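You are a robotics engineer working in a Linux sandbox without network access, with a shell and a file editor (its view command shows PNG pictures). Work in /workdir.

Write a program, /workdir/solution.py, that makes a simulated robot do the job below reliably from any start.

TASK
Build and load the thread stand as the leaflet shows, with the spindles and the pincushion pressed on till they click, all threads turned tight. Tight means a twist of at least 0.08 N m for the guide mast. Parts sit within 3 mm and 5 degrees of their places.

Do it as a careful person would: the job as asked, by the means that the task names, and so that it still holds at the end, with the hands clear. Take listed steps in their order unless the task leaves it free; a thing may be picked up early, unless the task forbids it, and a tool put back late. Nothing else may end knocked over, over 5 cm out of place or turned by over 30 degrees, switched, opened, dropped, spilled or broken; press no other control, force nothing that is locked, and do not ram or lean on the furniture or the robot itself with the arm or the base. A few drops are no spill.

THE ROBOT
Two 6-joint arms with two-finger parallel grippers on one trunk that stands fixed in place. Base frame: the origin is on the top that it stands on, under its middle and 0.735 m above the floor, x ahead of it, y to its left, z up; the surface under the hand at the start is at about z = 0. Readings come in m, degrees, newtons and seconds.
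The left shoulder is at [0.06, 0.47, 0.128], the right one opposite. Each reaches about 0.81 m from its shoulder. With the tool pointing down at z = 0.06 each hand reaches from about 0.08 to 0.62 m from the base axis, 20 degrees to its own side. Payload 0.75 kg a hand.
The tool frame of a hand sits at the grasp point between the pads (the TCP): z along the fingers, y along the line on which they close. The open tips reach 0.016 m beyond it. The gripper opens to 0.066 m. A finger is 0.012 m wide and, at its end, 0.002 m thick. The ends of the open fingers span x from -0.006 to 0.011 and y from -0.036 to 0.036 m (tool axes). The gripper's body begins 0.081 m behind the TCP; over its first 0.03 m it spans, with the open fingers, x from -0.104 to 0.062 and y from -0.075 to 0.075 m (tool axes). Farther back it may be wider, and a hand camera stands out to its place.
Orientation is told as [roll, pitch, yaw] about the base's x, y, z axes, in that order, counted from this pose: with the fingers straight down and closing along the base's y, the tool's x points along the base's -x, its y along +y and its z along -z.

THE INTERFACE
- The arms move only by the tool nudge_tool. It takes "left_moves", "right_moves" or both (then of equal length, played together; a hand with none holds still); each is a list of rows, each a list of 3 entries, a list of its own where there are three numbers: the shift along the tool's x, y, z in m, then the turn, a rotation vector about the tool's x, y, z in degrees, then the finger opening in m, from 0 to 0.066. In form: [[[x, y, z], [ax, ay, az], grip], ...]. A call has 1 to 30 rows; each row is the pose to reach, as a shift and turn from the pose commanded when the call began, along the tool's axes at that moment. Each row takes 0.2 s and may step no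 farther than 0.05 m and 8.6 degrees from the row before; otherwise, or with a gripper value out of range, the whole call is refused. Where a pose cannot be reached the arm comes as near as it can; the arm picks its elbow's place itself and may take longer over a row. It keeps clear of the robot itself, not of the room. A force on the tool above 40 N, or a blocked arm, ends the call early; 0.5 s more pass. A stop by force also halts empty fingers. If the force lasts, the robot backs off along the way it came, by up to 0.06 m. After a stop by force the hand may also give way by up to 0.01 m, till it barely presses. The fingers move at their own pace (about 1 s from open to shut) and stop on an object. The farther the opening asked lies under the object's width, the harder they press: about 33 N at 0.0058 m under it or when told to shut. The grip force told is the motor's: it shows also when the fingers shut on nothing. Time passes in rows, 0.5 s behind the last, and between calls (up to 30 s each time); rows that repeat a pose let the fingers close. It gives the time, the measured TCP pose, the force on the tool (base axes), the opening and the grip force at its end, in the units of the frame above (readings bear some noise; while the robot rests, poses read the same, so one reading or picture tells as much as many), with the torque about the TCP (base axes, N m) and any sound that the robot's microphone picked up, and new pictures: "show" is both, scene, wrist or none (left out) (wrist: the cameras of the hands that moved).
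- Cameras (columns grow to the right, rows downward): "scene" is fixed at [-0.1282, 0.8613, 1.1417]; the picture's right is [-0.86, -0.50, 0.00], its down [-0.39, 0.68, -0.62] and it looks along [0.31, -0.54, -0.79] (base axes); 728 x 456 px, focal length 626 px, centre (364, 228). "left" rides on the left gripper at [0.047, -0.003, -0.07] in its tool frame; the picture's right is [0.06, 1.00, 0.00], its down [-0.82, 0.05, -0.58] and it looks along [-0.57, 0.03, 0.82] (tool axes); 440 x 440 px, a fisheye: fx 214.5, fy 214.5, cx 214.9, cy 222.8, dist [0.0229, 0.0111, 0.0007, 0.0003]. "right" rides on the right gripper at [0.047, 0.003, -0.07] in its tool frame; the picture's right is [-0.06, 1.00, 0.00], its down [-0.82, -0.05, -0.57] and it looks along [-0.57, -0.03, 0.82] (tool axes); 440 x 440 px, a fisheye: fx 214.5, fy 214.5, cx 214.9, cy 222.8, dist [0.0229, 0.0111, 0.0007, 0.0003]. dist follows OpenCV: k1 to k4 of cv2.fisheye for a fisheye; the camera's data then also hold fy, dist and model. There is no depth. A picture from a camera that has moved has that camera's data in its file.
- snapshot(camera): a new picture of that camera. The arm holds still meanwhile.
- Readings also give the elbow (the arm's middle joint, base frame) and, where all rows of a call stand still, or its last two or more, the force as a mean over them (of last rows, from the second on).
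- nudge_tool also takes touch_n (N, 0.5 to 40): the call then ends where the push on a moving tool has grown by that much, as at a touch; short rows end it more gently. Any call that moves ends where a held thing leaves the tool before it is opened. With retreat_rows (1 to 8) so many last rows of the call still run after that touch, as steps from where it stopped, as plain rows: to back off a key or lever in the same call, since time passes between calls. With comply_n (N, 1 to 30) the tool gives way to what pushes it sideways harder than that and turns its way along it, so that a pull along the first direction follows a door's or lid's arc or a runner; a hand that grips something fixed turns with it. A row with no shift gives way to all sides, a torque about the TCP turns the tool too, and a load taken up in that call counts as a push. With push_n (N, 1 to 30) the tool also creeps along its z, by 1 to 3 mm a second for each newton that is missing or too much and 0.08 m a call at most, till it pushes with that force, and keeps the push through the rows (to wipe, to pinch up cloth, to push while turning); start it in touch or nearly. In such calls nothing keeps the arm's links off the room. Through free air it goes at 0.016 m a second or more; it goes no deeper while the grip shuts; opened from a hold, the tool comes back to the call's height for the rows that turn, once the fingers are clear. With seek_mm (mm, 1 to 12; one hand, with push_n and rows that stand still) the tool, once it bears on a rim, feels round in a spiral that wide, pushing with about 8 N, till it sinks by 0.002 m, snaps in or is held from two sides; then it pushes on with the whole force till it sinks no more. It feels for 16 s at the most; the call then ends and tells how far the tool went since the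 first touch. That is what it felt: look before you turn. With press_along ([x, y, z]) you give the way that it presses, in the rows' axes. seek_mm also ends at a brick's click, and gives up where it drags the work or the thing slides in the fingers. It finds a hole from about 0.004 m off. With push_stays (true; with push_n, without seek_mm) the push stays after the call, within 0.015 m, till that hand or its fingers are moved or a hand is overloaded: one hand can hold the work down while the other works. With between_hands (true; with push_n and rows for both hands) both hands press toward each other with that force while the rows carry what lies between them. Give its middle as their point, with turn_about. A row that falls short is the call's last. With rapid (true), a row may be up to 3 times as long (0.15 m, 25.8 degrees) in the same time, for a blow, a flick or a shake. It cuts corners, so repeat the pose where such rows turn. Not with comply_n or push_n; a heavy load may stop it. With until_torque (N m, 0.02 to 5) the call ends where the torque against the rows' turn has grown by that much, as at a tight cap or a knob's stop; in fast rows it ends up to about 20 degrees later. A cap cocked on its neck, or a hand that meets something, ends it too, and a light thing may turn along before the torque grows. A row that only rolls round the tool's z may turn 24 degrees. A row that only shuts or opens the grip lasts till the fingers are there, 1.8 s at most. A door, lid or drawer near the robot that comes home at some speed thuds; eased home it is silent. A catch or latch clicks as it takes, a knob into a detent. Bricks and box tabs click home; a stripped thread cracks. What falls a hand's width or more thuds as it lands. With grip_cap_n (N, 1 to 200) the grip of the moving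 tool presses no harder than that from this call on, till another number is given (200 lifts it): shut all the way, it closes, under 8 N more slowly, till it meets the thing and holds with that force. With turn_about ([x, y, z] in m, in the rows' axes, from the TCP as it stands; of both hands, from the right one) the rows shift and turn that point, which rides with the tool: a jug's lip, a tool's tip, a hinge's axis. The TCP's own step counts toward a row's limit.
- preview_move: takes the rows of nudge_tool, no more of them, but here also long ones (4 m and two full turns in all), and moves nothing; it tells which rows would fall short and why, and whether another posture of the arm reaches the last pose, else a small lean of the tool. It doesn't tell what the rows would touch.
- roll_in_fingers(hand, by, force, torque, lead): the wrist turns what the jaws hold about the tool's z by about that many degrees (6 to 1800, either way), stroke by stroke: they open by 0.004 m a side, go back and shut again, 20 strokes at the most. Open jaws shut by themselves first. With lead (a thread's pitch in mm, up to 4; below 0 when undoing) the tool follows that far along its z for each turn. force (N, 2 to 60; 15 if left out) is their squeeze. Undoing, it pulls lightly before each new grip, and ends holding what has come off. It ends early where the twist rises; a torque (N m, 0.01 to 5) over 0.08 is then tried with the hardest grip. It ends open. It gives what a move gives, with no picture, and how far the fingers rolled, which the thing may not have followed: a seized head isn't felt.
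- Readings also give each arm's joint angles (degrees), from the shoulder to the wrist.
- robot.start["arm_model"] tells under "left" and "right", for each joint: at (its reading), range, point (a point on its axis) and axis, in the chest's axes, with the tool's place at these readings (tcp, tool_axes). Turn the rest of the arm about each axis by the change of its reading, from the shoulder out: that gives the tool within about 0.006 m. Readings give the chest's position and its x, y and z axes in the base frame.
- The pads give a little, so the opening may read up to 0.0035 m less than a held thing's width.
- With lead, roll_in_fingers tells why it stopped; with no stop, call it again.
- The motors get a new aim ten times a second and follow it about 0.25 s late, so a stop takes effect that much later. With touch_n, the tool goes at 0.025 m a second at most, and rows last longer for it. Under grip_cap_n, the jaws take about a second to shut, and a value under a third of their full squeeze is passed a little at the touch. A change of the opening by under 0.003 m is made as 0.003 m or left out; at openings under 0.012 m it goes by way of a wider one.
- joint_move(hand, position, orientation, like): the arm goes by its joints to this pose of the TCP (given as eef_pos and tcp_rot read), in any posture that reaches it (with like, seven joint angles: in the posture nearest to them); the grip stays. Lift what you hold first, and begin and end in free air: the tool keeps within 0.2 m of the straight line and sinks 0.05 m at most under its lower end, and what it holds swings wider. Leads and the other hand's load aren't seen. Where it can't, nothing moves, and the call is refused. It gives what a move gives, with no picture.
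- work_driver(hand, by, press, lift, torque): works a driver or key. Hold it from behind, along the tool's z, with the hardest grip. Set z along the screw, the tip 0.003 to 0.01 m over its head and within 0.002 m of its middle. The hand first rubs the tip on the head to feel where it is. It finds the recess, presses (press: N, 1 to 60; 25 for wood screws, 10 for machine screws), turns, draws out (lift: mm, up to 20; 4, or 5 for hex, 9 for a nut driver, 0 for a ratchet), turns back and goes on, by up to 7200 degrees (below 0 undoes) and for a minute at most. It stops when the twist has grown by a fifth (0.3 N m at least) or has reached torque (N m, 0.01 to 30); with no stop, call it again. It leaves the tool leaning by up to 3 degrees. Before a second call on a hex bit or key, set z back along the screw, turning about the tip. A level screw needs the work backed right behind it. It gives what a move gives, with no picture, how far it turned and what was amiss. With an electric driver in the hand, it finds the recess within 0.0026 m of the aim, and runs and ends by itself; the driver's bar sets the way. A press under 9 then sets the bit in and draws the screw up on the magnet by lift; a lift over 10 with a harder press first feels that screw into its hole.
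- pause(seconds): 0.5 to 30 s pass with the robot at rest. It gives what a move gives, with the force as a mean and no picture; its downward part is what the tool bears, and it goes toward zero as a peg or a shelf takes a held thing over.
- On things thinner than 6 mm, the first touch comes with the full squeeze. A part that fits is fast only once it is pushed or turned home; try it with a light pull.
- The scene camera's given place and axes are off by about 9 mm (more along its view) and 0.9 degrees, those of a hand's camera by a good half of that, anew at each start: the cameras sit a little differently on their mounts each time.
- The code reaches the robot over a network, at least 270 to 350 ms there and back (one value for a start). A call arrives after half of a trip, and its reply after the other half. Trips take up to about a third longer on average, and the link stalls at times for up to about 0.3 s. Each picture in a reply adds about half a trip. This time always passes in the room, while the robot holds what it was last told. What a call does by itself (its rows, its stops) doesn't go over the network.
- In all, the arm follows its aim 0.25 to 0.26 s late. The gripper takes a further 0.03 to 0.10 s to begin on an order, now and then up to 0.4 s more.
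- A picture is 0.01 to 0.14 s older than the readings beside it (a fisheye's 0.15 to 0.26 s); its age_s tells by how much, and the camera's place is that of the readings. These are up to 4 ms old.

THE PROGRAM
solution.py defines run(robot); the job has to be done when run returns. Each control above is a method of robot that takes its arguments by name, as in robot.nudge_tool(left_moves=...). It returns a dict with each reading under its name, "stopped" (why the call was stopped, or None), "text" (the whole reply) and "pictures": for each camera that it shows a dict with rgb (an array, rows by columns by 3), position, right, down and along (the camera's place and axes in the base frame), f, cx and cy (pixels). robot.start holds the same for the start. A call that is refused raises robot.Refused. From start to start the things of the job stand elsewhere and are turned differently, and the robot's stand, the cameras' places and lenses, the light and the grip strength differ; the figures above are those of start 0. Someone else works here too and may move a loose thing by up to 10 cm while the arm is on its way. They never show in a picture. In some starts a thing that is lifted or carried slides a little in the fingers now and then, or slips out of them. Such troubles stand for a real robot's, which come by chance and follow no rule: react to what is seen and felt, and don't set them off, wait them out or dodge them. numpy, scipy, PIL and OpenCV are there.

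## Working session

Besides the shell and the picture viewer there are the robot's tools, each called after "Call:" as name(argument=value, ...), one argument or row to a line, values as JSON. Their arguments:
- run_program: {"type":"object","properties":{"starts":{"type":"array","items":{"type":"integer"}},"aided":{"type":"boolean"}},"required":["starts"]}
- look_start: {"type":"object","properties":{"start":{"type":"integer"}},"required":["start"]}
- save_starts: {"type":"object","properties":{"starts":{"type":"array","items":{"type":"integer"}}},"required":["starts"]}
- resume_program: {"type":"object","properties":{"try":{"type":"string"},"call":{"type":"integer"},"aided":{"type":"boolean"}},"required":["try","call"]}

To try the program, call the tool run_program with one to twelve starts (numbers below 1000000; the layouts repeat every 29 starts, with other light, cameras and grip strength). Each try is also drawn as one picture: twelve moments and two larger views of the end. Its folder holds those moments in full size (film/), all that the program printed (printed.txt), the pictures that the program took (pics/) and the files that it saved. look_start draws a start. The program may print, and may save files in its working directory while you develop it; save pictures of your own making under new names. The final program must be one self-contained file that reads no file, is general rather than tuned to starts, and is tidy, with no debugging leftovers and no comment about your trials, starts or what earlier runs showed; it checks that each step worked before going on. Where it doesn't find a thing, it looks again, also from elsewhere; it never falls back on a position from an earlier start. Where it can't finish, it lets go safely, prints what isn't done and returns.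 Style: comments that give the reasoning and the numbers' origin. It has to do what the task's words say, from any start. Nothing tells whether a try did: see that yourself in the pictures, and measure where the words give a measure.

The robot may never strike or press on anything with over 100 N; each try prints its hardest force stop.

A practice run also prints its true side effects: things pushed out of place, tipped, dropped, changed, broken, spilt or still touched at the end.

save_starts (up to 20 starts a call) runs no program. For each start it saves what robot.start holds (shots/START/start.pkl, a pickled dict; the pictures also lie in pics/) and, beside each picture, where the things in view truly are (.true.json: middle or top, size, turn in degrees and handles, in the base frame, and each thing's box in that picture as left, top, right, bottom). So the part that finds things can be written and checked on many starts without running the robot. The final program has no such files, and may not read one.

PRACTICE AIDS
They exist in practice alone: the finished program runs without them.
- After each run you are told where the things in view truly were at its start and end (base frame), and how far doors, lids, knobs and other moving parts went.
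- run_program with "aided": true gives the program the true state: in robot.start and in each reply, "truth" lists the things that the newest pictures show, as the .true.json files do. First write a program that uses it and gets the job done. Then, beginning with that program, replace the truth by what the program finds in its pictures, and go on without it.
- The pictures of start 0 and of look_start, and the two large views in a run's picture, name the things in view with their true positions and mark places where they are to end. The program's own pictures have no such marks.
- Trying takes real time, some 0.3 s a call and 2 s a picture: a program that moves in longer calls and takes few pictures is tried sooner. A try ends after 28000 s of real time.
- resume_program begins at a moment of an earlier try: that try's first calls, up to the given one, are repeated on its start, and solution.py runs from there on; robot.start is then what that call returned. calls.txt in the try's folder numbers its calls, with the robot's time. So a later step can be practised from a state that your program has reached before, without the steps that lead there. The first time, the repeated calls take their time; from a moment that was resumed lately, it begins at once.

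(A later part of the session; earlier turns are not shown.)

```bash
cd /workdir && cat src/p4_motion.py src/p5_parts.py
```

```text
# ----------------------------------------------------------------------------
# Moving the arms. All poses here are true poses; the calibration turns them
# into joint readings, and a model of the soft servos turns those into commands.
# ----------------------------------------------------------------------------
OPEN = 0.066
# Friction leaves a soft joint up to PLAY short of its aim in the way that it last moved.
PLAY = DEG * np.array([0.07, 0.75, 0.24, 0.05, 0.14, 0.03])
MAX_ROWS = 30
# A row may step 0.05 m and 8.6 degrees; taking up the play needs the rest.
ROW_SHIFT, ROW_TURN = 0.028, 4.8 * DEG


class Arm:
    def __init__(self, rig, hand):
        self.rig, self.hand = rig, hand
        self.slack = np.zeros(6)  # how much of the play each command has taken up
        self.aim = self.sent = None  # the joints last aimed at, and the pose sent for them
        self.grip = OPEN
        self.load = None

    @property
    def joints(self):
        return joints_for(self.hand, tool_reading(self.rig.reply, self.hand))

    @property
    def tool(self):
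        return self.rig.calibration.tool(self.hand, self.joints)

    @property
    def width(self):
        return self.rig.reply[self.hand + "_width"]

    @property
    def force(self):
        return np.array(self.rig.reply[self.hand + "_ft_force"])

    def command(self, joints, slack):
        """The pose to ask for, for the joints to come to rest so. The arm's weight pulls the
        shoulder down by about 2.2 degrees for each m of reach, and the elbow by 0.4."""
        reach = norm((apply(forward(self.hand, joints), -0.1 * UP) - SHOULDER[self.hand])[:2])
        return forward(self.hand, joints - DEG * np.array([0, 2.2 * reach, 0.4, 0, 0, 0]) + slack)

    def anchor(self):
        """Take it that nothing pushes on the arm: what is left of the last aim is then an
        error of the model, and the next rows make up for it."""
        self.aim = self.joints
        self.sent = self.command(self.aim, self.slack)

    def _row(self, origin):
        self.sent = self.command(self.aim, self.slack)
        twist = to_twist(inverse(origin) @ self.sent)
        return [list(twist[:3]), list(twist[3:] / DEG), self.grip]

    def rows(self, path, touching=False):
        """A row for each pose, with the friction's play taken up. In touch the rows go on
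        from the last aim, and the shoulder's play, worth some newtons of push, is left alone."""
        if not touching or self.sent is None:
            self.anchor()
        origin, rows = self.sent, []
        for tool in path:
            aim = self.rig.calibration.joints(self.hand, tool)
            change, self.aim = wrap(aim - self.aim), aim
            change[1] *= not touching
            # The play is taken up faster than the joint moves, but not at once.
            self.slack = np.clip(self.slack + 6 * change, -PLAY, PLAY)
            rows.append(self._row(origin))
        return rows

    def relax(self):
        """Aim at where the hand is, so that it pushes no more and stays put when it lets go."""
        origin = self.command(self.joints, self.slack) if self.sent is None else self.sent
        self.aim, self.slack = self.joints, np.zeros(6)
        shift, twist, grip = self._row(origin)
        self.nudge([[[part * x for x in shift], [part * x for x in twist], grip] for part in (0.5, 1)])

    def nudge(self, rows, **options):
        reply = self.rig.call("nudge_tool", **{self.hand + "_moves": rows}, **options)
        if reply["stopped"] or "push_n" in options:
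            self.sent = None
        return reply

    def follow(self, path, **options):
        return self.rig.follow({self.hand: path}, **options)

    def line(self, goal, step=0.02, **options):
        """Move straight to a pose, step m a row, and ease in over the last rows."""
        path = between(self.tool, goal, min(step, ROW_SHIFT), ROW_TURN)
        before = path[-2] if len(path) > 1 else self.tool
        return self.follow(path[:-1] + between(before, goal, step / 2.5, ROW_TURN / 2.5), **options)

    def miss(self, goal, point=(0, 0, 0)):
        """From where a point of the tool is to where it would be at the goal."""
        return apply(goal, point) - apply(self.tool, point)

    def hold_still(self, rows=1, **options):
        return self.nudge([[[0, 0, 0], [0, 0, 0], self.grip]] * rows, **options)

    def roll(self, angle, sink=0.0, step=23 * DEG, **options):
        """Turn the last joint alone, clockwise as the camera looks, and sink along its axis."""
        count = int(np.ceil(abs(angle) / step)) or 1
        self.sent = None
        return self.nudge([[[0, 0, sink * part], [0, 0, angle / DEG * part], self.grip]
                           for part in np.arange(1, count + 1) / count], **options)

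    def roll_to(self, end):
        """The roll that brings the last joint to this angle from its middle."""
        return end + SIDE[self.hand] * self.joints[5]

    def set_grip(self, opening, **options):
        self.grip = float(np.clip(opening, 0, OPEN))
        return self.hold_still(**options)


class Rig:
    """The robot, its calibration and its latest readings."""

    def __init__(self, robot):
        self.robot, self.reply = robot, dict(robot.start)
        self.calibration = Calibration(robot.start)
        self.arms = {hand: Arm(self, hand) for hand in SIDE}
        self.white = {hand: np.ones(3) for hand in SIDE}  # what grey looks like to each camera
        self.sounds = []

    def call(self, name, **arguments):
        reply = getattr(self.robot, name)(**arguments)
        self.reply.update(reply)
        self.sounds += [str(reply["heard"])] if reply.get("heard") else []
        return reply

    def follow(self, paths, touching=False, **options):
        """Move one hand or both along poses; gives the reason if the robot stopped on the way."""
        for first in range(0, min(map(len, paths.values())), MAX_ROWS):
            moves = {hand + "_moves": self.arms[hand].rows(path[first:first + MAX_ROWS], touching)
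                     for hand, path in paths.items()}
            stopped = self.call("nudge_tool", **moves, **options)["stopped"]
            if stopped:
                for hand in paths:
                    self.arms[hand].sent = None
                return stopped
        return None

    def look(self, hand):
        picture = self.robot.snapshot(camera=hand)["pictures"][hand]
        view = View(hand, picture, self.arms[hand].width, self.calibration.mount[hand])
        view.white = self.white[hand]
        self.calibration.locate(view)
        return view




# ----------------------------------------------------------------------------
# The parts: their looks, their bulk and where to grip them. Sizes are in mm,
# measured in rectified pictures; a part's origin is the middle of its foot.
# ----------------------------------------------------------------------------
class Solid:
    """An upright cylinder (one half-width) or a box (two) between two heights, in mm."""

    def __init__(self, half, bottom, top, x=0, y=0):
        self.centre = MM * np.array([x, y, (bottom + top) / 2])
        self.half = MM * np.r_[half, (top - bottom) / 2]

    def distance(self, points):
        local = points - self.centre
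        if len(self.half) == 2:
            local = np.stack([np.hypot(local[..., 0], local[..., 1]), local[..., 2]], -1)
        beyond = abs(local) - self.half
        return np.sqrt((np.maximum(beyond, 0) ** 2).sum(-1)) + np.minimum(beyond.max(-1), 0)

    def points(self, spacing):
        """Points on the surface, at most this far apart."""
        ticks = [np.linspace(-h, h, int(np.ceil(2 * h / spacing)) + 1) for h in self.half]
        if len(self.half) == 2:
            count = max(8, int(2 * np.pi * self.half[0] / spacing))
            return np.vstack([ring_edge(self.centre + z * UP, self.half[0], DARKER, count)[:, :3]
                              for z in ticks[1]])
        grid = np.array(list(itertools.product(*ticks)))
        return self.centre + grid[(abs(grid) > self.half - 1e-9).any(1)]


# tone: (red - green) + i (blue - yellow) over the brightness, and how far its hue varies.
# look: the weights of red, green and blue whose sum rises from this colour to grey.
Colour = namedtuple("Colour", "tone spread look")
BLUE = Colour(-0.12 + 0.88j, 16 * DEG, (0.6, 0.3, -0.9, 0))
BEIGE = Colour(0.07 - 0.22j, 25 * DEG, (-0.9, 0, 0.9, 0))
PINK = Colour(0.9 - 0.03j, 14 * DEG, (-0.45, 0.8, -0.2, 0))
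RED = Colour(1.12 - 0.5j, 11 * DEG, (-0.8, 0.2, 0.6, 0))
WOOD = Colour(0.22 - 0.40j, 25 * DEG, (-0.8, 0, 0.8, 0))
THREADS = {"blue": BLUE, "beige": BEIGE, "pink": PINK}  # the leaflet's order, toward the peg


class Kind:
    """grip: the height at which the pads hold it; width: what the opening then reads;
    rests: the tilts in degrees, other than upright, at which it can lie; round: whether
    it is the same from all sides."""

    def __init__(self, name, outline, solids, colours=(), grip=0, width=0, rests=()):
        self.name, self.outline, self.solids, self.colours = name, outline, solids, colours
        self.grip, self.width, self.rests = MM * grip, MM * width, DEG * np.array(rests)
        self.points = np.vstack([solid.points(0.008) for solid in solids])
        self.middle = self.points[:, 2].max() / 2 * UP
        self.radius = np.hypot(*self.points[:, :2].T).max()
        self.round = all(len(solid.half) == 2 for solid in solids)
        # For colours to be looked up, a round part needs points on its end faces too.
        inner = [self.points * [part, part, 1] for part in ((1, 0.65) if self.round else (1,))]
        self.skin = np.vstack([points[abs(self.distance(points)) < MM] for points in inner])

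    def distance(self, points):
        return np.min([solid.distance(points) for solid in self.solids], 0)


def block(half, height, holes=()):
    """The outline of a wooden block with holes (x, radius) along its middle."""
    rings = [ring_edge(MM * np.array([x, 0, height]), MM * radius, DARKER, int(3 * radius)) for x, radius in holes]
    return lambda eye: np.vstack([slab_edges(eye, MM * np.array(half), 0, MM * height,
                                             WOOD.look, WOOD.look, 0.005), *rings])


MAST = Kind("mast",
            Round([(7, 0), (7, 136), (3.8, 136), (3.8, 148), (3, 149)], ANY_SHADE,
                  [(7, 136, ANY_SHADE), (3, 149, ANY_SHADE)], spacing=1.5).outline,
            [Solid(7, 0, 136), Solid(3.8, 136, 149)], (), 82, 12.5, [90])
SPINDLE = Kind("spindle", Round([(3.9, 0), (3.9, 89), (3, 90)], ANY_SHADE, [(3, 90, ANY_SHADE)], spacing=1).outline,
               [Solid(3.9, 0, 90)], (), 38, 6.6, [90])
HOLDER = Kind("cone holder",
              Round([(18, 3.7), (18, 4), (11.4, 4), (8.6, 30)], BRIGHTER, [(4.25, 30, DARKER)]).outline,
              [Solid(18, 0, 4), Solid(11.5, 4, 16), Solid(10, 16, 30)], (), 18, 19.5, [107, 180])
CUSHION = Kind("pincushion",
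               Round([(15.1, 0), (15.1, 10), (14, 10)]
                     + [(16.5 * np.cos(angle), 16.5 + 12 * np.sin(angle)) for angle in np.linspace(-0.3, 1.4, 7)],
                     RED.look, [(4, 0, DARKER), (15.1, 0, WOOD.look)]).outline,
               [Solid(15.1, 0, 11), Solid(16.5, 11, 23), Solid(11, 23, 28)], (WOOD, RED), 17, 32, [83, 180])
CONES = [Kind(name + " cone",
              Round([(21.3, 6), (17.5, 65.5)], colour.look,
                    [(6.4, 73, DARKER), (10.2, 73, BRIGHTER), (24.9, 4, BRIGHTER)]).outline,
              [Solid(25, 0, 5), Solid(21.3, 5, 35), Solid(19.5, 35, 66), Solid(10, 66, 73)],
              (colour,), 48, 38, [97]) for name, colour in THREADS.items()]
BOBBINS = [Kind(name + " bobbin", Round([(12.6, 0), (12.6, 11)], colour.look, [(2.9, 11, DARKER)]).outline,
                [Solid(12.6, 0, 11)], (colour,), 8, 24.1, [90]) for name, colour in THREADS.items()]
BAR = Kind("guide bar", block((122, 10), 9, [(-110, 4.6), (-68, 2.3), (0, 2.3), (68, 2.3), (110, 4.6)]), [Solid((122, 10), 0, 9)], (WOOD,), 6.5, 19)
RACK = Kind("rack", block((114, 30), 24), [Solid((114, 30), 0, 24)], (WOOD,))
RACK_SLOTS = [(MAST, -0.09), (SPINDLE, -0.045), (SPINDLE, 0.0), (SPINDLE, 0.045), (MAST, 0.09)]
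RACK_FLOOR = 0.004  # the height at which the masts and spindles stand in the rack
PLATE = Kind("base", plate_outline,
             [Solid(PLATE_HALF / MM, 0, 14), Solid(4, 14, 23, *PEG[:2] / MM),
              *[Solid(3, 14, 23, *stud[:2] / MM) for stud in STUDS],
              *[Solid(2.5, 14, 30, *pin[:2] / MM) for pin in PINS]])
# The leaflet's easel, from the middle of its foot up its slope, and the robot's own post and feet.
EASEL = Kind("easel", None, [Solid((215, 15), -10, 305, 0, 15)])
POST = Kind("post", None, [Solid(65, 0, 600)])
FOOT = Kind("arm's foot", None, [Solid(112, 0, 50)])
# The hand in the tool's frame, from the task's figures and pictures of one hand by the other:
# the fingers' rail, the motor, the fisheye, the second camera, the wrist and, roughly, the fingers.
HAND = Kind("hand", None, [Solid((22, 76), -108, -72), Solid((32, 30), -200, -108, -3), Solid((20, 11), -93, -70, 42),
                           Solid((35, 23), -135, -82, -70), Solid((45, 45), -230, -135), Solid((25, 45), -72, 16)])


class Thing:
    def __init__(self, kind, where):
        self.kind, self.pose = kind, where
        self.carrier = self.seat = None  # the plate or the rack, and its pose on that
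        self.in_hand = self.doubt = None  # while it is held: its pose in the tool's frame, and the covariance

    @property
    def middle(self):
        return apply(self.pose, self.kind.middle)

    @property
    def points(self):
        return apply(self.pose, self.kind.points)

    @property
    def tilt(self):
        return angle_between(self.pose[:3, 2], UP)

    def distance(self, points):
        return self.kind.distance(apply(inverse(self.pose), points))
```

```bash
cd /workdir && cat src/p6_finding.py
```

```text
# ----------------------------------------------------------------------------
# Finding things. Where the pictures, laid out on a level plane, agree on a
# part's colour, its outline is tried in each way in which it can lie.
# ----------------------------------------------------------------------------
CELL = 0.0025
TABLE = np.stack(np.meshgrid(np.arange(0.05, 0.8, CELL), np.arange(-0.6, 0.65, CELL), indexing="ij"), -1)


def from_above(views, height, feature):
    """The mean of feature(view), a picture, over the views, as laid out on a level plane.
    A view counts the more, the nearer it is. Gives also the sum of the weights."""
    points = np.dstack([TABLE, np.full(TABLE.shape[:2], height)])
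    total, weights = 0, 1e-3
    for view in views:
        pixels = view.pixels(points).astype(np.float32)
        weight = view.shows(pixels) * (0.3 / np.linalg.norm(points - view.camera[:3, 3], axis=-1)) ** 2
        total = total + weight * cv2.remap(np.float32(feature(view)), pixels, None, cv2.INTER_LINEAR)
        weights = weights + weight
    return total / weights, weights


def best_rectangle(image, half, rim, yaws):
    """x, y and yaw of the rectangle in which the image stands out most from a rim round it."""
    size = int((norm(half) + 2 * rim) / CELL)
    grid = CELL * np.mgrid[-size:size + 1, -size:size + 1].transpose(1, 2, 0)
    found = []
    for yaw in yaws:
        beyond = (abs(grid @ about_z(yaw)[:2, :2]) - half).max(-1)
        inner, outer = (-rim < beyond) & (beyond < 0), (0 < beyond) & (beyond < rim)
        score = cv2.filter2D(image, -1, inner / inner.sum() - outer / outer.sum(),
                             borderType=cv2.BORDER_REPLICATE)
        found.append((score.max(), *TABLE.reshape(-1, 2)[score.argmax()], yaw))
    return np.array(max(found)[1:])


def logarithm(view):
    return np.log(cv2.GaussianBlur(np.float32(view.rgb), (0, 0), 0.7) + 6)


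def darkness(view):
    level = logarithm(view).mean(2)
    return np.clip(np.percentile(level[view.free > 0], 90) - level, 0, 0.6)


def plate_tint(view):
    tint = logarithm(view) @ [-1, 0.5, 0.5]
    return np.clip(tint - np.median(tint[view.free > 0]), -0.05, 0.25)


def likeness(rgb, colour):
    """From 0 to 1 for each white-balanced pixel: how much it is of this colour."""
    red, green, blue = np.moveaxis(rgb, -1, 0)
    tone = (red - green + 1j * (blue - (red + green) / 2)) / ((red + green + blue) / 3 + 8) / colour.tone
    return np.clip(abs(tone) / 0.3 - 1, 0, 1) * np.exp(-0.5 * (np.angle(tone) / colour.spread) ** 2)


def spots(view, size, operation):
    """How much darker (black hat) or brighter (top hat) than round about the things are that
    are narrower than size px in every direction; edges and stripes don't count."""
    level, line = logarithm(view).min(2), np.eye(size, dtype=np.uint8)
    lines = np.ones((1, size), np.uint8), np.ones((size, 1), np.uint8), line, line[::-1].copy()
    return np.min([cv2.morphologyEx(level, operation, line) for line in lines], 0)


def evidence(kind, view):
    if kind.colours:
        rgb = cv2.GaussianBlur(np.float32(view.rgb / view.white), (0, 0), 0.8)
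        return np.max([likeness(rgb, colour) for colour in kind.colours], 0)
    # A white holder is bright on the mat; on the white table, only its dark bore gives it away.
    amid_white = cv2.erode(darkness(view), np.ones((13, 13))) < 0.3
    bore = cv2.dilate(spots(view, 13, cv2.MORPH_BLACKHAT) * amid_white, np.ones((5, 5)))
    return 3 * (np.clip(bore - 0.1, 0, 0.3) + np.clip(spots(view, 35, cv2.MORPH_TOPHAT) - 0.3, 0, 0.1))


def masked(view, things):
    """A copy of the view without what these things cover."""
    view = copy.copy(view)
    view.free = view.free.copy()
    for thing in things:
        view.cover(thing.points)
    return view


def views_of(point, views, things, count=4):
    """The nearest views that show a point, without what stands before it."""
    found = []
    for view in sorted(views, key=lambda view: norm(view.camera[:3, 3] - point)):
        eye = view.camera[:3, 3]
        if len(found) < count and view.shows(view.pixels(point)):
            ray = np.linspace(point, eye, 40)[1:]
            found.append(masked(view, [thing for thing in things if thing.kind not in (PLATE, EASEL)
                                       and 0 < thing.distance(ray).argmin() and thing.distance(ray).min() < 0.15]))
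    return found


def colour_match(kind, views, where):
    """How well the side of a part that faces the cameras shows its colours, from 0 to 1.
    Of two colours, the second begins 10.5 mm above the foot, as on the pincushion."""
    matches = []
    for view in views:
        toward = unit(apply(inverse(where), view.camera[:3, 3]) - kind.middle)
        probes = kind.skin[:, None] + np.linspace(0.003, 2 * kind.radius, 8)[:, None] * toward
        points = kind.skin[kind.distance(probes).min(1) > 0.001]
        pixels = view.pixels(apply(where, points - 0.15 * (points - kind.middle)))
        rgb = view.colours(pixels) / view.white
        matches.append(np.where(points[:, 2] < 0.0105, likeness(rgb, kind.colours[0]),
                                likeness(rgb, kind.colours[-1]))[view.shows(pixels)])
    return np.concatenate(matches).sum() / (sum(map(len, matches)) + 1)


def fit_pose(kind, views, where, shift, rise, tilt, spin=0.0):
    """The part's pose near a guess that is so uncertain, and its merit from 0 to 1: the
    share of its edges that is found, lessened if its colour is missing."""
    if not views:
        return where, 0.0
    spread, middle = np.r_[shift, shift, rise, tilt, tilt, spin], apply(where, kind.middle)
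    cameras = [inverse(view.camera) for view in views]

    def part_at(z):
        step = spread * z[:6]
        return pose(middle + step[:3], where[:3, :3] @ turn(step[3:])) @ pose(-kind.middle)

    def place(z):
        # Each picture may be off by about a pixel against the others.
        part, slips = part_at(z), 0.2 * DEG * z[6:].reshape(-1, 2)
        return [pose(rotation=turn([*slip, 0])) @ camera @ part for slip, camera in zip(slips, cameras)]

    fit = fit_outlines([(view, kind.outline) for view in views], place, 6 + 2 * len(views))
    # A few edge points, or a pose far from the guess, prove little.
    merit = fit.found.sum() / (fit.seen.sum() + 12) - 0.01 * max(0, fit.z[:6] @ fit.z[:6] - 8)
    if kind.colours:
        match = colour_match(kind, views, part_at(fit.z))
        if DEBUG: DEBUG(kind.name, 'tilt %.0f edges %.2f colour %.2f' % (angle_between(part_at(fit.z)[:3, 2], UP) / DEG, merit, match))
        merit *= min(1.0, 0.3 + match)
    return part_at(fit.z), merit


def easel_pose(views, mat):
    """The easel stands 0.03 m behind the mat and leans back by 30 degrees. The dark panel
    of its leaflet lies 0.05 m up the slope and 0.1 m to the right of the middle."""
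    slope = mat @ pose((0, MAT_HALF[1] + 0.029, -MAT_TOP), turn(-30 * DEG * EX))
    along = np.arange(-0.15, 0.35, 0.004)
    points = apply(slope, np.stack(np.broadcast_arrays(along[:, None], 0, np.linspace(0.03, 0.07, 5)), -1))
    total, count = 0, 0.3
    for view in views:
        pixels = view.pixels(points).astype(np.float32)
        total = total + view.shows(pixels) * cv2.remap(darkness(view), pixels, None, cv2.INTER_LINEAR)
        count = count + view.shows(pixels)
    panel = along[gaussian_filter1d((total / count).mean(1), 10).argmax()]
    return slope @ pose((panel - 0.1, 0, 0))


SURE = 0.45  # a merit that wrong places stay well under
DEBUG = None


class Scene:
    """What is known to be on the table, apart from what the hands hold."""

    def __init__(self, calibration):
        self.calibration = calibration
        self.plate = Thing(PLATE, None)
        self.things = [Thing(POST, np.eye(4))] + [Thing(FOOT, pose(shoulder * [1, 1, 0])) for shoulder in SHOULDER.values()]

    @property
    def mat(self):
        return self.calibration.frame("mat")

    def all(self, kind):
        return [thing for thing in self.things if thing.kind is kind]

    def loose(self, kind):
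        return [thing for thing in self.all(kind) if thing.carrier is not self.plate]

    def without(self, *left_out):
        return [thing for thing in self.things if thing not in left_out]

    def forget(self, thing):
        self.things = [other for other in self.things if thing not in (other, other.carrier)]

    def update(self):
        """Move the plate to where the filter has it, and all things along with their carriers."""
        self.plate.pose = self.calibration.frame("plate")
        for thing in self.things:
            if thing.carrier is not None:
                thing.pose = thing.carrier.pose @ thing.seat

    def ground(self, points):
        """The height of the mat, or of the bare table, under points."""
        return MAT_TOP * (abs(apply(inverse(self.mat), points)[..., :2]) < MAT_HALF).all(-1)

    def on_table(self, points):
        """How far points are from the table's nearest edge."""
        return (TABLE_HALF - abs(apply(inverse(self.mat), points)[..., :2])).min(-1)

    def off_walls(self, points):
        """How far points are from the walls, which stand along the table's right and far edges."""
        return (TABLE_HALF - apply(inverse(self.mat), points)[..., :2]).min(-1)

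    def levels(self, kind):
        """What a part can lie on: each a frame in its top face and its half sizes."""
        blocks = [(thing.pose, thing.kind.solids[0].half) for thing in self.all(PLATE) + self.all(RACK) if kind is not RACK]
        return [(self.mat, MAT_HALF)] + [(shifted(where, 2 * half[2] * UP), half[:2]) for where, half in blocks]

    def rested(self, kind, xy, rotation):
        """The pose of a part so turned, with its middle over xy, let down till it touches."""
        where = pose((*xy, 0), rotation) @ pose(-kind.middle)
        points = apply(where, kind.points)
        floor = np.max([top[2, 3] * (abs(apply(inverse(top), points)[:, :2]) < half).all(1)
                        for top, half in self.levels(kind)], 0)
        return shifted(where, (floor - points[:, 2]).max() * UP)

    def lying(self, kind, xy, yaw=0.0):
        """The ways in which a part can lie at a place, the likeliest first: each a pose, how
        uncertain its tilt is, and a handicap for the freedom that this gives the fit."""
        flat = self.rested(kind, xy, about_z(yaw))
        yield flat, 0.5 * DEG, 0.0
        for (top, half), axis in itertools.product(self.levels(kind), (0, 1)):
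            local = apply(inverse(top) @ flat, kind.points)
            sign = np.sign(local[:, axis].mean())
            beyond = sign * local[:, axis] - half[axis]
            if beyond.min() < 0.005 and beyond.mean() > -0.006 and abs(local[:, 1 - axis]).min() < half[1 - axis]:
                # With its middle past an edge, it tips over that edge till its far side lands.
                for reach in beyond.max() + np.array([-0.003, 0.003]):
                    slope = np.arcsin(min(0.7, MAT_TOP / max(reach, MM)))
                    tipped = turn(slope * sign * np.cross(UP, top[:3, axis])) @ about_z(yaw)
                    yield self.rested(kind, xy, tipped), 0.2 * slope + DEG, 0.03
        for tilt in kind.rests:
            for heading in np.arange(0, 2 * np.pi, np.pi / 6) if tilt < 3 else [0]:
                yield self.rested(kind, xy, about_z(heading) @ about_y(tilt)), (9 if tilt < 3 else 2) * DEG, 0.06

    def identify(self, kind, views, xy, shift, yaw=0.0, last=None):
        """The best of the ways in which a part can lie near xy, or lay when last seen: (merit, pose)."""
        best, spin = (-1.0, None), 0 if kind.round else 2 * DEG
        guesses = list(self.lying(kind, xy, yaw))
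        if last is not None and angle_between(last[:3, 2], UP) > 2 * DEG:
            guesses.insert(0, (self.rested(kind, xy, last[:3, :3]), 2 * DEG, 0.01))
        for guess, tilt, handicap in guesses:
            if best[0] < 0.85 - 2 * handicap:
                where, merit = fit_pose(kind, views, guess, shift, 0.0007 + 0.02 * tilt, tilt, spin)
                if not handicap:  # it stands flat, which tells its height and tilt better than a picture
                    where = self.rested(kind, apply(where, kind.middle)[:2], about_z(yaw_of(where)))
                best = max(best, (merit - handicap, where), key=lambda entry: entry[0])
        return best

    def find(self, kind, views, count=1):
        """The best few places, as (merit, pose), for parts of a kind that are not known yet."""
        height = 0.034 if kind is HOLDER else MAT_TOP + kind.middle[2]
        known = [thing for thing in self.things if thing.kind not in (PLATE, POST, FOOT)]
        votes, weights = from_above([masked(view, known) for view in views], height,
                                    lambda view: evidence(kind, view))
        votes *= weights / (weights + 0.3)
        if not kind.round:
            *xy, yaw = best_rectangle(votes, kind.solids[0].half[:2], 0.02, DEG * np.arange(0, 180, 3))
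            return [self.identify(kind, views_of(np.r_[xy, height], views, known), xy, 0.005, yaw)]
        inner, outer = (cv2.GaussianBlur(votes, (0, 0), part * kind.radius / CELL) for part in (0.28, 1.0))
        points = np.dstack([TABLE, np.full(votes.shape, 0.04)])
        votes = (inner - outer) * (self.on_table(points) > 0.025)
        for thing in self.things:
            votes[thing.distance(points) < 0.2 * kind.radius] = 0
        found = []
        while len(found) < count + 3 and sum(merit > SURE for merit, _ in found) < count and votes.max() > 0.1:
            xy = TABLE.reshape(-1, 2)[votes.argmax()]
            merit, where = self.identify(kind, views_of(np.r_[xy, height], views, known, 3), xy, 0.3 * kind.radius)
            if DEBUG: DEBUG('==', kind.name, xy / MM, votes.max(), merit)
            votes[np.linalg.norm(TABLE - xy, axis=-1) < 1.7 * kind.radius] = 0
            if all(norm(apply(where, kind.middle) - apply(other, kind.middle)) > 0.02 for _, other in found):
                found.append((merit, where))
        return sorted(found, key=lambda entry: -entry[0])[:count]

    def find_plate(self, views):
        """Start the filter's plate afresh from its tint; the wooden peg tells its ends apart."""
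        x, y, yaw = best_rectangle(from_above(views, MAT_TOP + PLATE_TOP, plate_tint)[0],
                                   PLATE_HALF, 0.02, DEG * np.arange(0, 180, 4))
        warmth = from_above(views, MAT_TOP + PLATE_TOP + 0.005, lambda view: evidence(CUSHION, view))[0]
        pegs = [apply(flat_pose(x, y, yaw + half_turn), PEG)[:2] for half_turn in (0, np.pi)]
        yaw += np.pi * np.argmax([warmth[np.linalg.norm(TABLE - peg, axis=-1) < 0.012].max(initial=0) for peg in pegs])
        self.calibration.doubt("plate", 0.006, 0.04, (x, y, wrap(yaw)))
```

```bash
cd /workdir && cat src/p7_planning.py
```

```text
# ----------------------------------------------------------------------------
# Planning: which poses suit an arm, and how far the hand keeps from things.
# ----------------------------------------------------------------------------
HAND_BODY = np.vstack([solid.points(0.018) for solid in HAND.solids[:-1]])
# A finger's cross-section at some z: x from and to, y (outward from the pad's face) from and to.
FINGER_SECTIONS = np.array([(-72, -20, 20, 5, 29), (-55, -27, 29, 5, 29), (-40, -22, 24, 4, 26), (16, -3, 9, 0, 2)])
FINGER = MM * np.array([(x, y, z) for z in (16, 12, 7, 1, -6, -14, -23, -33, -44, -55, -68)
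                        for section in [[np.interp(z, FINGER_SECTIONS[:, 0], c) for c in FINGER_SECTIONS.T[1:]]]
                        for x in np.linspace(*section[:2], 3 if z > 0 else 5) for y in section[2:]])
PAD = np.array([0.003, 0.0, 0.011])  # where the pads hold: in their middle, 5 mm from their ends
LOOSE_TOP = 0.095  # over the tallest loose part, a cone on the mat
NEAR = 0.04  # what is farther off than this is of no concern
Bulk = namedtuple("Bulk", "points margins")


def bulk(opening=None, load=None):
    """Points on the hand, with its fingers if an opening is given, and on what it holds.
    Their margins allow for the gaps between them and for the errors of calibration."""
    parts = [(HAND_BODY, np.full(len(HAND_BODY), 0.008))]
    if opening is not None:
        parts += [((FINGER + opening / 2 * EY) * [1, side, 1], 0.002 + 0.04 * (0.016 - FINGER[:, 2])) for side in (1, -1)]
    if load is not None:
        parts += [(apply(load.in_hand, load.kind.points), np.full(len(load.kind.points), 0.003))]
    return Bulk(*map(np.concatenate, zip(*parts)))


def placed(tools, body):
    """The points of a bulk at each of these tool poses."""
    tools = np.asarray(tools)
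    return body.points @ tools[:, :3, :3].transpose(0, 2, 1) + tools[:, None, :3, 3]


def lowest(tools, body):
    return placed(tools, body)[..., 2].min(1)


def clearance(scene, tools, body, things):
    """For each tool pose, how far the hand stays from the things and from the ground."""
    points = placed(tools, body)
    margins = np.broadcast_to(body.margins, points.shape[:2])
    # A fingertip may all but graze the ground or the plate, so a gap to them counts fourfold.
    level_margins = 2.2 * (margins - 0.002)
    gaps = np.minimum(4 * (points[..., 2] - scene.ground(points) - level_margins), NEAR)
    gaps = np.minimum(gaps, scene.off_walls(points) - margins)
    for thing in things:
        corners = thing.points
        low, high = corners.min(0) - NEAR, corners.max(0) + NEAR
        near = points[..., 2] < high[2]
        near[near] = ((points[near] > low) & (points[near] < high)).all(1)
        local = apply(inverse(thing.pose), points[near])
        for solid in thing.kind.solids if len(local) else ():
            distance = solid.distance(local)
            gap = 4 * (distance - level_margins[near]) if solid is PLATE.solids[0] else distance - margins[near]
            gaps[near] = np.minimum(gaps[near], gap)
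    return gaps.min(1)


# From the shoulder to the wrist. The stretched arm has 0.606 m, but the nearer it comes to that,
# the farther the play of its joints throws the tool.
FINE_SPAN, FULL_SPAN = 0.572, 0.59
# Farther back than this, the right upper arm meets the wall behind it.
SHOULDER_LIMIT = {"left": -35 * DEG, "right": -12 * DEG}


def strain(hand, tool, limit=FULL_SPAN):
    """How ill a pose suits the arm: 0 at best, about 1 near a limit, infinite beyond it."""
    span = norm(tool[:3, 3] - HAND_LENGTH * tool[:3, 2] - SHOULDER[hand])
    if span > limit:
        return np.inf
    _, shoulder, _, roll, pitch, spin = joints_for(hand, tool) / DEG
    if shoulder * DEG < SHOULDER_LIMIT[hand] or not 22 < pitch < 119 or abs(spin) > 165 or abs(roll) > 100:
        return np.inf
    return ((max(0, span - 0.5) / 0.065) ** 2 + (max(0, 45 - pitch) / 25) ** 2 + (min(0, shoulder + 5) / 30) ** 2
            + 0.5 * (roll / 80) ** 2 + 0.3 * (spin / 165) ** 2)


def crowding(gap):
    """The cost of a clearance: 0 from 12 mm on, infinite under 0."""
    return np.where(gap < 0, np.inf, 2 * np.maximum(0, 1 - gap / 0.012) ** 2)


def holding(height, lean, pad=PAD):
    """The tool's pose in the frame of a part that it holds at this height and lean."""
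    return pose(height * UP, tool_axes(0, lean)) @ pose(-pad)


def best_station(scene, hand, tools, opening, rise, things, thing=None, limit=FULL_SPAN):
    """Of these tool poses, the one that the hand can best come down to from rise m above,
    as (cost, index). Only the hand's body has to keep off the thing that it is about."""
    costs = np.array([strain(hand, tool, limit) if tool[2, 2] < -0.45 else np.inf for tool in tools])
    for index in np.flatnonzero(np.isfinite(costs)):
        lean = angle_between(tools[index][:3, 2], -UP)
        costs[index] += 0.3 * strain(hand, shifted(tools[index], rise * UP)) + (lean / (50 * DEG)) ** 2
    gaps = np.full(len(tools), NEAR)
    for height in np.linspace(0, rise, int(rise / 0.035) + 2):
        live = np.flatnonzero(np.isfinite(costs) & (gaps >= 0))
        if len(live):
            raised = pose(height * UP) @ np.asarray(tools)[live]
            gaps[live] = np.minimum(gaps[live], clearance(scene, raised, bulk(opening), things))
            if thing is not None and height == 0:
                gaps[live] = np.minimum(gaps[live], clearance(scene, raised, bulk(), [thing]))
    costs += crowding(gaps)
    return costs.min(), int(costs.argmin())


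def within_reach(hand, tool):
    """The pose, drawn toward the shoulder or pushed from it as far as the arm needs, or None."""
    outward = unit((tool[:3, 3] - SHOULDER[hand]) * [1, 1, 0])
    trials = (shifted(tool, shift * outward) for shift in sorted(np.linspace(-0.2, 0.2, 21), key=abs))
    return next((trial for trial in trials if strain(hand, trial) < np.inf), None)


def swing(hand, a, b):
    """Rows from a to b along which every joint turns evenly."""
    first, last = joints_for(hand, a), joints_for(hand, b)
    rough = [forward(hand, q) for q in np.linspace(first, last, 9)]
    twists = np.array([to_twist(inverse(p) @ q) for p, q in zip(rough, rough[1:])])
    count = 8 * max(np.linalg.norm(twists[:, :3], axis=1).max() / ROW_SHIFT,
                    np.linalg.norm(twists[:, 3:], axis=1).max() / ROW_TURN)
    return [forward(hand, q) for q in np.linspace(first, last, int(count) + 2)[1:-1]] + [b]


def route(scene, arm, goal, things):
    """Rows to a pose in free air: up, across and down. They keep 0.03 m from all things where
    they can, as the arm cuts corners, and over the cones' height, as things may have been moved."""
    start, body = arm.tool, bulk(max(arm.grip, arm.width), arm.load)
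    allowed = min(0.005, clearance(scene, [start, goal], body, things).min() - 0.002)

    def cost_of(path):
        gaps = clearance(scene, path, body, things)
        return 0.02 * len(path) + (np.maximum(0, 1 - gaps / 0.03) ** 2).sum() if gaps.min() >= allowed else np.inf

    def way_out(end, height, shifts):
        """The best straight way from an end of the route up to a height: (cost, its upper end)."""
        if end[2, 3] >= height and len(shifts) == 1:
            return 0.0, end
        tops = [within_reach(arm.hand, shifted(end, [*shift, max(0, height - end[2, 3])])) for shift in shifts]
        return min(((cost_of(between(end, top, 0.02)), top) for top in tops if top is not None),
                   key=lambda option: option[0], default=(np.inf, None))

    best = (np.inf, None)
    slanted = [0.08 * about_z(angle)[:2, 0] for angle in DEG * np.arange(0, 360, 45)]
    for shifts in ([(0, 0)], slanted):
        for height in np.arange(min(start[2, 3], goal[2, 3]), 0.42, 0.035) if best[0] > 5 else ():
            (rising, up), (sinking, over) = way_out(start, height, shifts), way_out(goal, height, shifts)
            if rising + sinking < best[0]:
                across = swing(arm.hand, up, over)
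                cost = rising + sinking + cost_of(across) + 0.3 * np.clip((LOOSE_TOP - lowest(across, body)) / 0.03, 0, 1).sum()
                if cost < best[0]:
                    best = cost, (between(start, up, 0.02, ROW_TURN) + [up] if up is not start else []) + across + (
                        [over] + between(over, goal, 0.015, ROW_TURN) if over is not goal else [])
    if best[1] is None:
        raise Trouble(f"the {arm.hand} hand has no free way")
    return best[1]


def viewpoint(scene, hand, point, earlier):
    """A pose from which the hand sees a point well and from elsewhere than the earlier views,
    as (cost, pose). It stays over the cones' height."""
    tools = [pose(point, tool_axes(yaw, lean)) @ pose((aside, 0, -distance))
             for yaw in DEG * np.arange(0, 360, 20) for lean in DEG * np.array([-40, -20, 0, 20])
             for distance in (0.14, 0.2) for aside in (0.0, 0.07)]
    tools = [tool for tool in tools if strain(hand, tool) < np.inf]
    if not tools:
        return np.inf, None
    eyes = (tools @ scene.calibration.camera_in_tool(hand))[:, :3, 3]
    rays = np.linspace(point + 0.04 * unit(eyes - point), eyes, 30, axis=1)
    costs = (np.array([0.5 * strain(hand, tool) for tool in tools]) + 5 * np.linalg.norm(eyes - point, axis=1)
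             + 3 * (1 - unit(eyes - point)[:, 2])
             + crowding(np.minimum(clearance(scene, tools, bulk(OPEN), scene.things) - 0.015,
                                   lowest(tools, bulk(OPEN)) - LOOSE_TOP)))
    for thing in scene.things:
        costs += thing.distance(rays).min(1) < 0.012
    for view in earlier:
        costs += 2 * np.maximum(0, 1 - np.linalg.norm(eyes - view.camera[:3, 3], axis=1) / 0.12)
    return costs.min(), tools[costs.argmin()]


def spun(kind, where):
    """The poses of a part that can't be told from this one."""
    return where @ np.array([pose(rotation=about_z(angle)) for angle in DEG * np.arange(0, 360, 10 if kind.round else 180)])


def turned_like(kind, where, hold, tool):
    """The tool's pose at this hold on a part, spun round it to be most like another pose."""
    rest = where[:3, :3].T @ tool[:3, :3] @ hold[:3, :3].T
    angle = np.arctan2(rest[1, 0] - rest[0, 1], rest[0, 0] + rest[1, 1])
    return where @ pose(rotation=about_z(angle if kind.round else np.pi * round(angle / np.pi))) @ hold


PICK_GAP, RELEASE_GAP = 0.015, 0.009  # by how much the fingers open beyond a part's width
# where: the part's pose; rise: from how high it comes down; limit: of the arm's span there
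Goal = namedtuple("Goal", "where rise limit")
Move = namedtuple("Move", "cost hand thing hold goal")
NO_MOVE = Move(np.inf, None, None, None, None)


def pick_rise(thing):
    return 0.053 if thing.kind is MAST else 0.075


def pick_opening(thing):
    across = thing.kind.width if thing.tilt < 50 * DEG else 2 * thing.kind.radius
    return min(OPEN, across + PICK_GAP)


def pick_station(scene, hand, thing, hold):
    tools = spun(thing.kind, thing.pose) @ hold
    cost, index = best_station(scene, hand, tools, pick_opening(thing), pick_rise(thing), scene.without(thing), thing)
    return cost, tools[index]


def place_station(scene, hand, thing, hold, goal):
    tools = spun(thing.kind, goal.where) @ hold
    cost, index = best_station(scene, hand, tools, thing.kind.width + RELEASE_GAP, goal.rise,
                               scene.without(thing), limit=goal.limit)
    return cost, tools[index]


def holds_of(kind, leans):
    # A mast is screwed on by rolling the wrist, so it has to lie on the wrist's axis.
    return [(3.0 * (kind is MAST and lean != 0), holding(kind.grip, lean * DEG, PAD * [0, 1, 1] if kind is MAST else PAD))
            for lean in leans]


def best_move(scene, thing, goals, penalties=None):
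    """The hand, the hold and the goal with which a part is best taken and put down."""
    picks, best = [], NO_MOVE
    leans = range(-50, 51, 10) if thing.tilt < 50 * DEG else range(-150, 151, 5)
    for hand, (cost, hold) in itertools.product(SIDE, holds_of(thing.kind, leans)):
        cost += pick_station(scene, hand, thing, hold)[0]
        picks += [(cost, hand, hold)] * bool(np.isfinite(cost))
    picks.sort(key=lambda pick: pick[0])
    for goal, penalty in zip(goals, penalties or [0] * len(goals)):
        for cost, hand, hold in picks:
            if cost + penalty < best.cost - 0.3:
                cost += penalty + place_station(scene, hand, thing, hold, goal)[0]
                best = Move(cost, hand, thing, hold, goal) if cost < best.cost else best
    return best


def discomfort(hand, xy):
    """0 in the ring round a shoulder in which its hand works best, 1 at 0.07 m outside of it."""
    return (np.maximum(0, abs(np.linalg.norm(xy - SHOULDER[hand][:2], axis=-1) - 0.39) - 0.09) / 0.07) ** 2


def free_spots(scene, thing, tilt, hands, keep_out):
    """Level places with room round them that these hands reach, as goals and their penalties."""
    kind, others, found = thing.kind, scene.without(thing) + list(keep_out), []
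    grid = np.mgrid[0.12:0.53:0.02, -0.44:0.58:0.02].reshape(2, -1).T
    grid = grid[sum(discomfort(hand, grid) for hand in hands) < 6]
    for yaw in DEG * np.arange(0, 360 if tilt else 1 if kind.round else 180, 30 if tilt else 15):
        rotation = about_z(yaw) @ about_y(tilt)
        outline = cv2.convexHull(np.float32((kind.points - kind.middle) @ rotation[:2].T))[:, 0]
        rim = np.vstack([np.linspace(a, b, int(norm(b - a) / 0.02) + 1, False) for a, b in zip(outline, np.roll(outline, 1, 0))])
        points = np.dstack([grid[:, None] + rim + 0.008 * unit(rim), np.full((len(grid), len(rim)), 0.016)])
        floor = scene.ground(points)
        room = np.min([other.distance(points).min(1) for other in others], 0)
        costs = (sum(discomfort(hand, grid) for hand in hands) + 3 * np.maximum(0, 1 - room / 0.055) ** 2
                 + 1.5 * np.linalg.norm(grid - thing.middle[:2], axis=1) + (floor[:, 0] == 0) * (2 if kind is HOLDER else 0.3))
        usable = (np.ptp(floor, axis=1) == 0) & (room > 0.008) & (scene.on_table(points).min(1) > 0.06)
        found += [(costs[i], grid[i], rotation) for i in np.flatnonzero(usable)]
    chosen = []
    for cost, xy, rotation in sorted(found, key=lambda spot: spot[0]):
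        if len(chosen) < 16 and all(norm(xy - other) > 0.03 or other_rotation is not rotation for _, other, other_rotation in chosen):
            chosen.append((cost, xy, rotation))
    return [Goal(scene.rested(kind, xy, rotation), 0.06, FULL_SPAN) for _, xy, rotation in chosen], [cost for cost, _, _ in chosen]


# ----------------------------------------------------------------------------
# Where the base should stand. A mast can be screwed on only with the hand straight
# down, and only the left hand reaches the rack, so both studs have to be near it.
# ----------------------------------------------------------------------------
MOUNTS = np.array([*STUDS, PEG, *HOLES, *PINS])
PLATE_RIM = Solid(PLATE_HALF / MM, 10, 10).points(0.02)
# What two hands can pinch to slide the base: a place on it, the pads' height and the width.
HANDLES = [(pin, 0.0105, 0.005) for pin in PINS[::2]] + [(stud, 0.0085, 0.006) for stud in STUDS] + [(PEG, 0.0085, 0.008)]
Slide = namedtuple("Slide", "path grips blockers")


def awkwardness(scene, where):
    """Under 1 where the whole job can be done with the base at this pose."""
    reach = np.linalg.norm(apply(where, MOUNTS)[:, :2] - SHOULDER["left"][:2], axis=1)
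    inset = (MAT_HALF - abs(apply(inverse(scene.mat) @ where, MOUNTS)[:, :2])).min()
    room = min(thing.distance(apply(where, PLATE_RIM)).min() for thing in scene.all(RACK) + scene.all(EASEL))
    return ((max(0, reach[:2].max() - 0.49) / 0.025) ** 2 + (max(0, reach.max() - 0.52) / 0.04) ** 2
            + (max(0, 0.29 - reach.min()) / 0.05) ** 2 + (max(0, 0.006 - inset) / 0.008) ** 2
            + (max(0, 0.05 - room) / 0.03) ** 2)


def plate_path(start, end, count):
    turned = wrap(yaw_of(end) - yaw_of(start))
    return [flat_pose(*(start[:2, 3] + part * (end[:2, 3] - start[:2, 3])), yaw_of(start) + part * turned, MAT_TOP)
            for part in np.linspace(0, 1, count)]


def in_the_way(scene, path):
    """The things that the base would touch along a path, or stand too near to at its end."""
    found, back = [], np.array([inverse(where) for where in path])
    for thing in scene.things:
        if thing.kind is not PLATE and thing.carrier is None and norm(thing.middle - path[0][:3, 3]) < 0.7:
            points = thing.points
            points = points[points[:, 2] < 0.06][::2]
            local = np.einsum("pij,nj->pni", back[:, :2, :3], points) + back[:, None, :2, 3]
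            gaps = np.linalg.norm(np.maximum(abs(local) - PLATE_HALF, 0), axis=-1).min(1)
            if gaps.min() < min(0.012, gaps[0] - 0.002) or gaps[-1] < 0.025:
                found.append(thing)
    return found


def best_slide(scene):
    """The slide that brings the base to a good place with the least turning and clearing."""
    start, options = scene.plate.pose, []
    for x, y, yaw in itertools.product(np.arange(0.24, 0.42, 0.012), np.arange(0.0, 0.32, 0.016), DEG * np.arange(0, 360, 15)):
        end, turned = flat_pose(x, y, yaw, MAT_TOP), abs(wrap(yaw - yaw_of(start)))
        if turned < 110 * DEG and np.linalg.norm(apply(end, STUDS)[:, :2] - SHOULDER["left"][:2], axis=1).max() < 0.56:
            options.append((4 * awkwardness(scene, end) + 1.5 * turned + 5 * norm(end[:3, 3] - start[:3, 3]), end))
    ranked = []
    for cost, end in sorted(options, key=lambda option: option[0])[:300]:
        path = plate_path(start, end, 7)
        blockers = in_the_way(scene, path)
        if not any(thing.kind in (RACK, EASEL, POST, FOOT) for thing in blockers):
            ranked.append((cost + sum(1.0 if thing.kind.round else 1.5 for thing in blockers), path, blockers))
    best = (np.inf, None)
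    for cost, path, blockers in sorted(ranked, key=lambda option: option[0])[:40]:
        if cost < best[0] - 1.5:
            effort, grips = best_grips(scene, path, scene.without(*blockers))
            best = (cost + effort, Slide(path, grips, blockers)) if cost + effort < best[0] else best
    if best[1] is None:
        raise Trouble("the base can't be slid to where the left hand reaches both studs")
    return best[1]


def best_grips(scene, path, things):
    """For each hand a handle's width and the tool's pose in the plate's frame, such that both
    can follow the path; with the cost of that."""
    taken = [thing.seat[:2, 3] for thing in things if thing.carrier is scene.plate]
    riding = [thing for thing in things if scene.plate in (thing, thing.carrier)]
    standing, choices = [thing for thing in things if thing not in riding], {}
    for hand in SIDE:
        choices[hand] = []
        for place, height, width in HANDLES:
            if all(norm(place[:2] - xy) > 0.01 for xy in taken):
                holds = [pose(place, about_z(spin)) @ holding(height, lean) for spin in DEG * np.arange(0, 360, 30)
                         for lean in DEG * np.array([-15, 0, 15, 30])]
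                costs = np.array([max(strain(hand, where @ hold) for where in path[::3]) + 1 + hold[2, 2] for hold in holds])
                for index in np.argsort(costs)[:6]:
                    if np.isfinite(costs[index]):
                        tools, body = [where @ holds[index] for where in path], bulk(width + PICK_GAP)
                        gap = min(clearance(scene, tools, body, standing).min(), 0.006 + clearance(scene, tools[:1], body, riding)[0])
                        hover = max(strain(hand, shifted(tool, 0.06 * UP)) for tool in tools[::6])
                        choices[hand].append((costs[index] + crowding(gap) + 0.2 * hover, width, holds[index]))
    best = (np.inf, None)
    for left, right in itertools.product(choices["left"], choices["right"]):
        if left[0] + right[0] < best[0] and hands_apart([where @ left[2] for where in path[::3]], [where @ right[2] for where in path[::3]]):
            best = left[0] + right[0], {"left": left[1:], "right": right[1:]}
    return best


def hands_apart(lefts, rights):
    """The robot stops its hands about 0.15 m apart, and the arms must not cross."""
    for left, right in zip(lefts, rights):
        wrists = apply(left, -HAND_LENGTH * UP) - apply(right, -HAND_LENGTH * UP)
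        if (norm(left[:3, 3] - right[:3, 3]) < 0.165 or norm(wrists) < 0.21 or wrists[1] < 0.08
                or Thing(HAND, right).distance(apply(left, HAND_BODY)).min() < 0.045):
            return False
    return True
```

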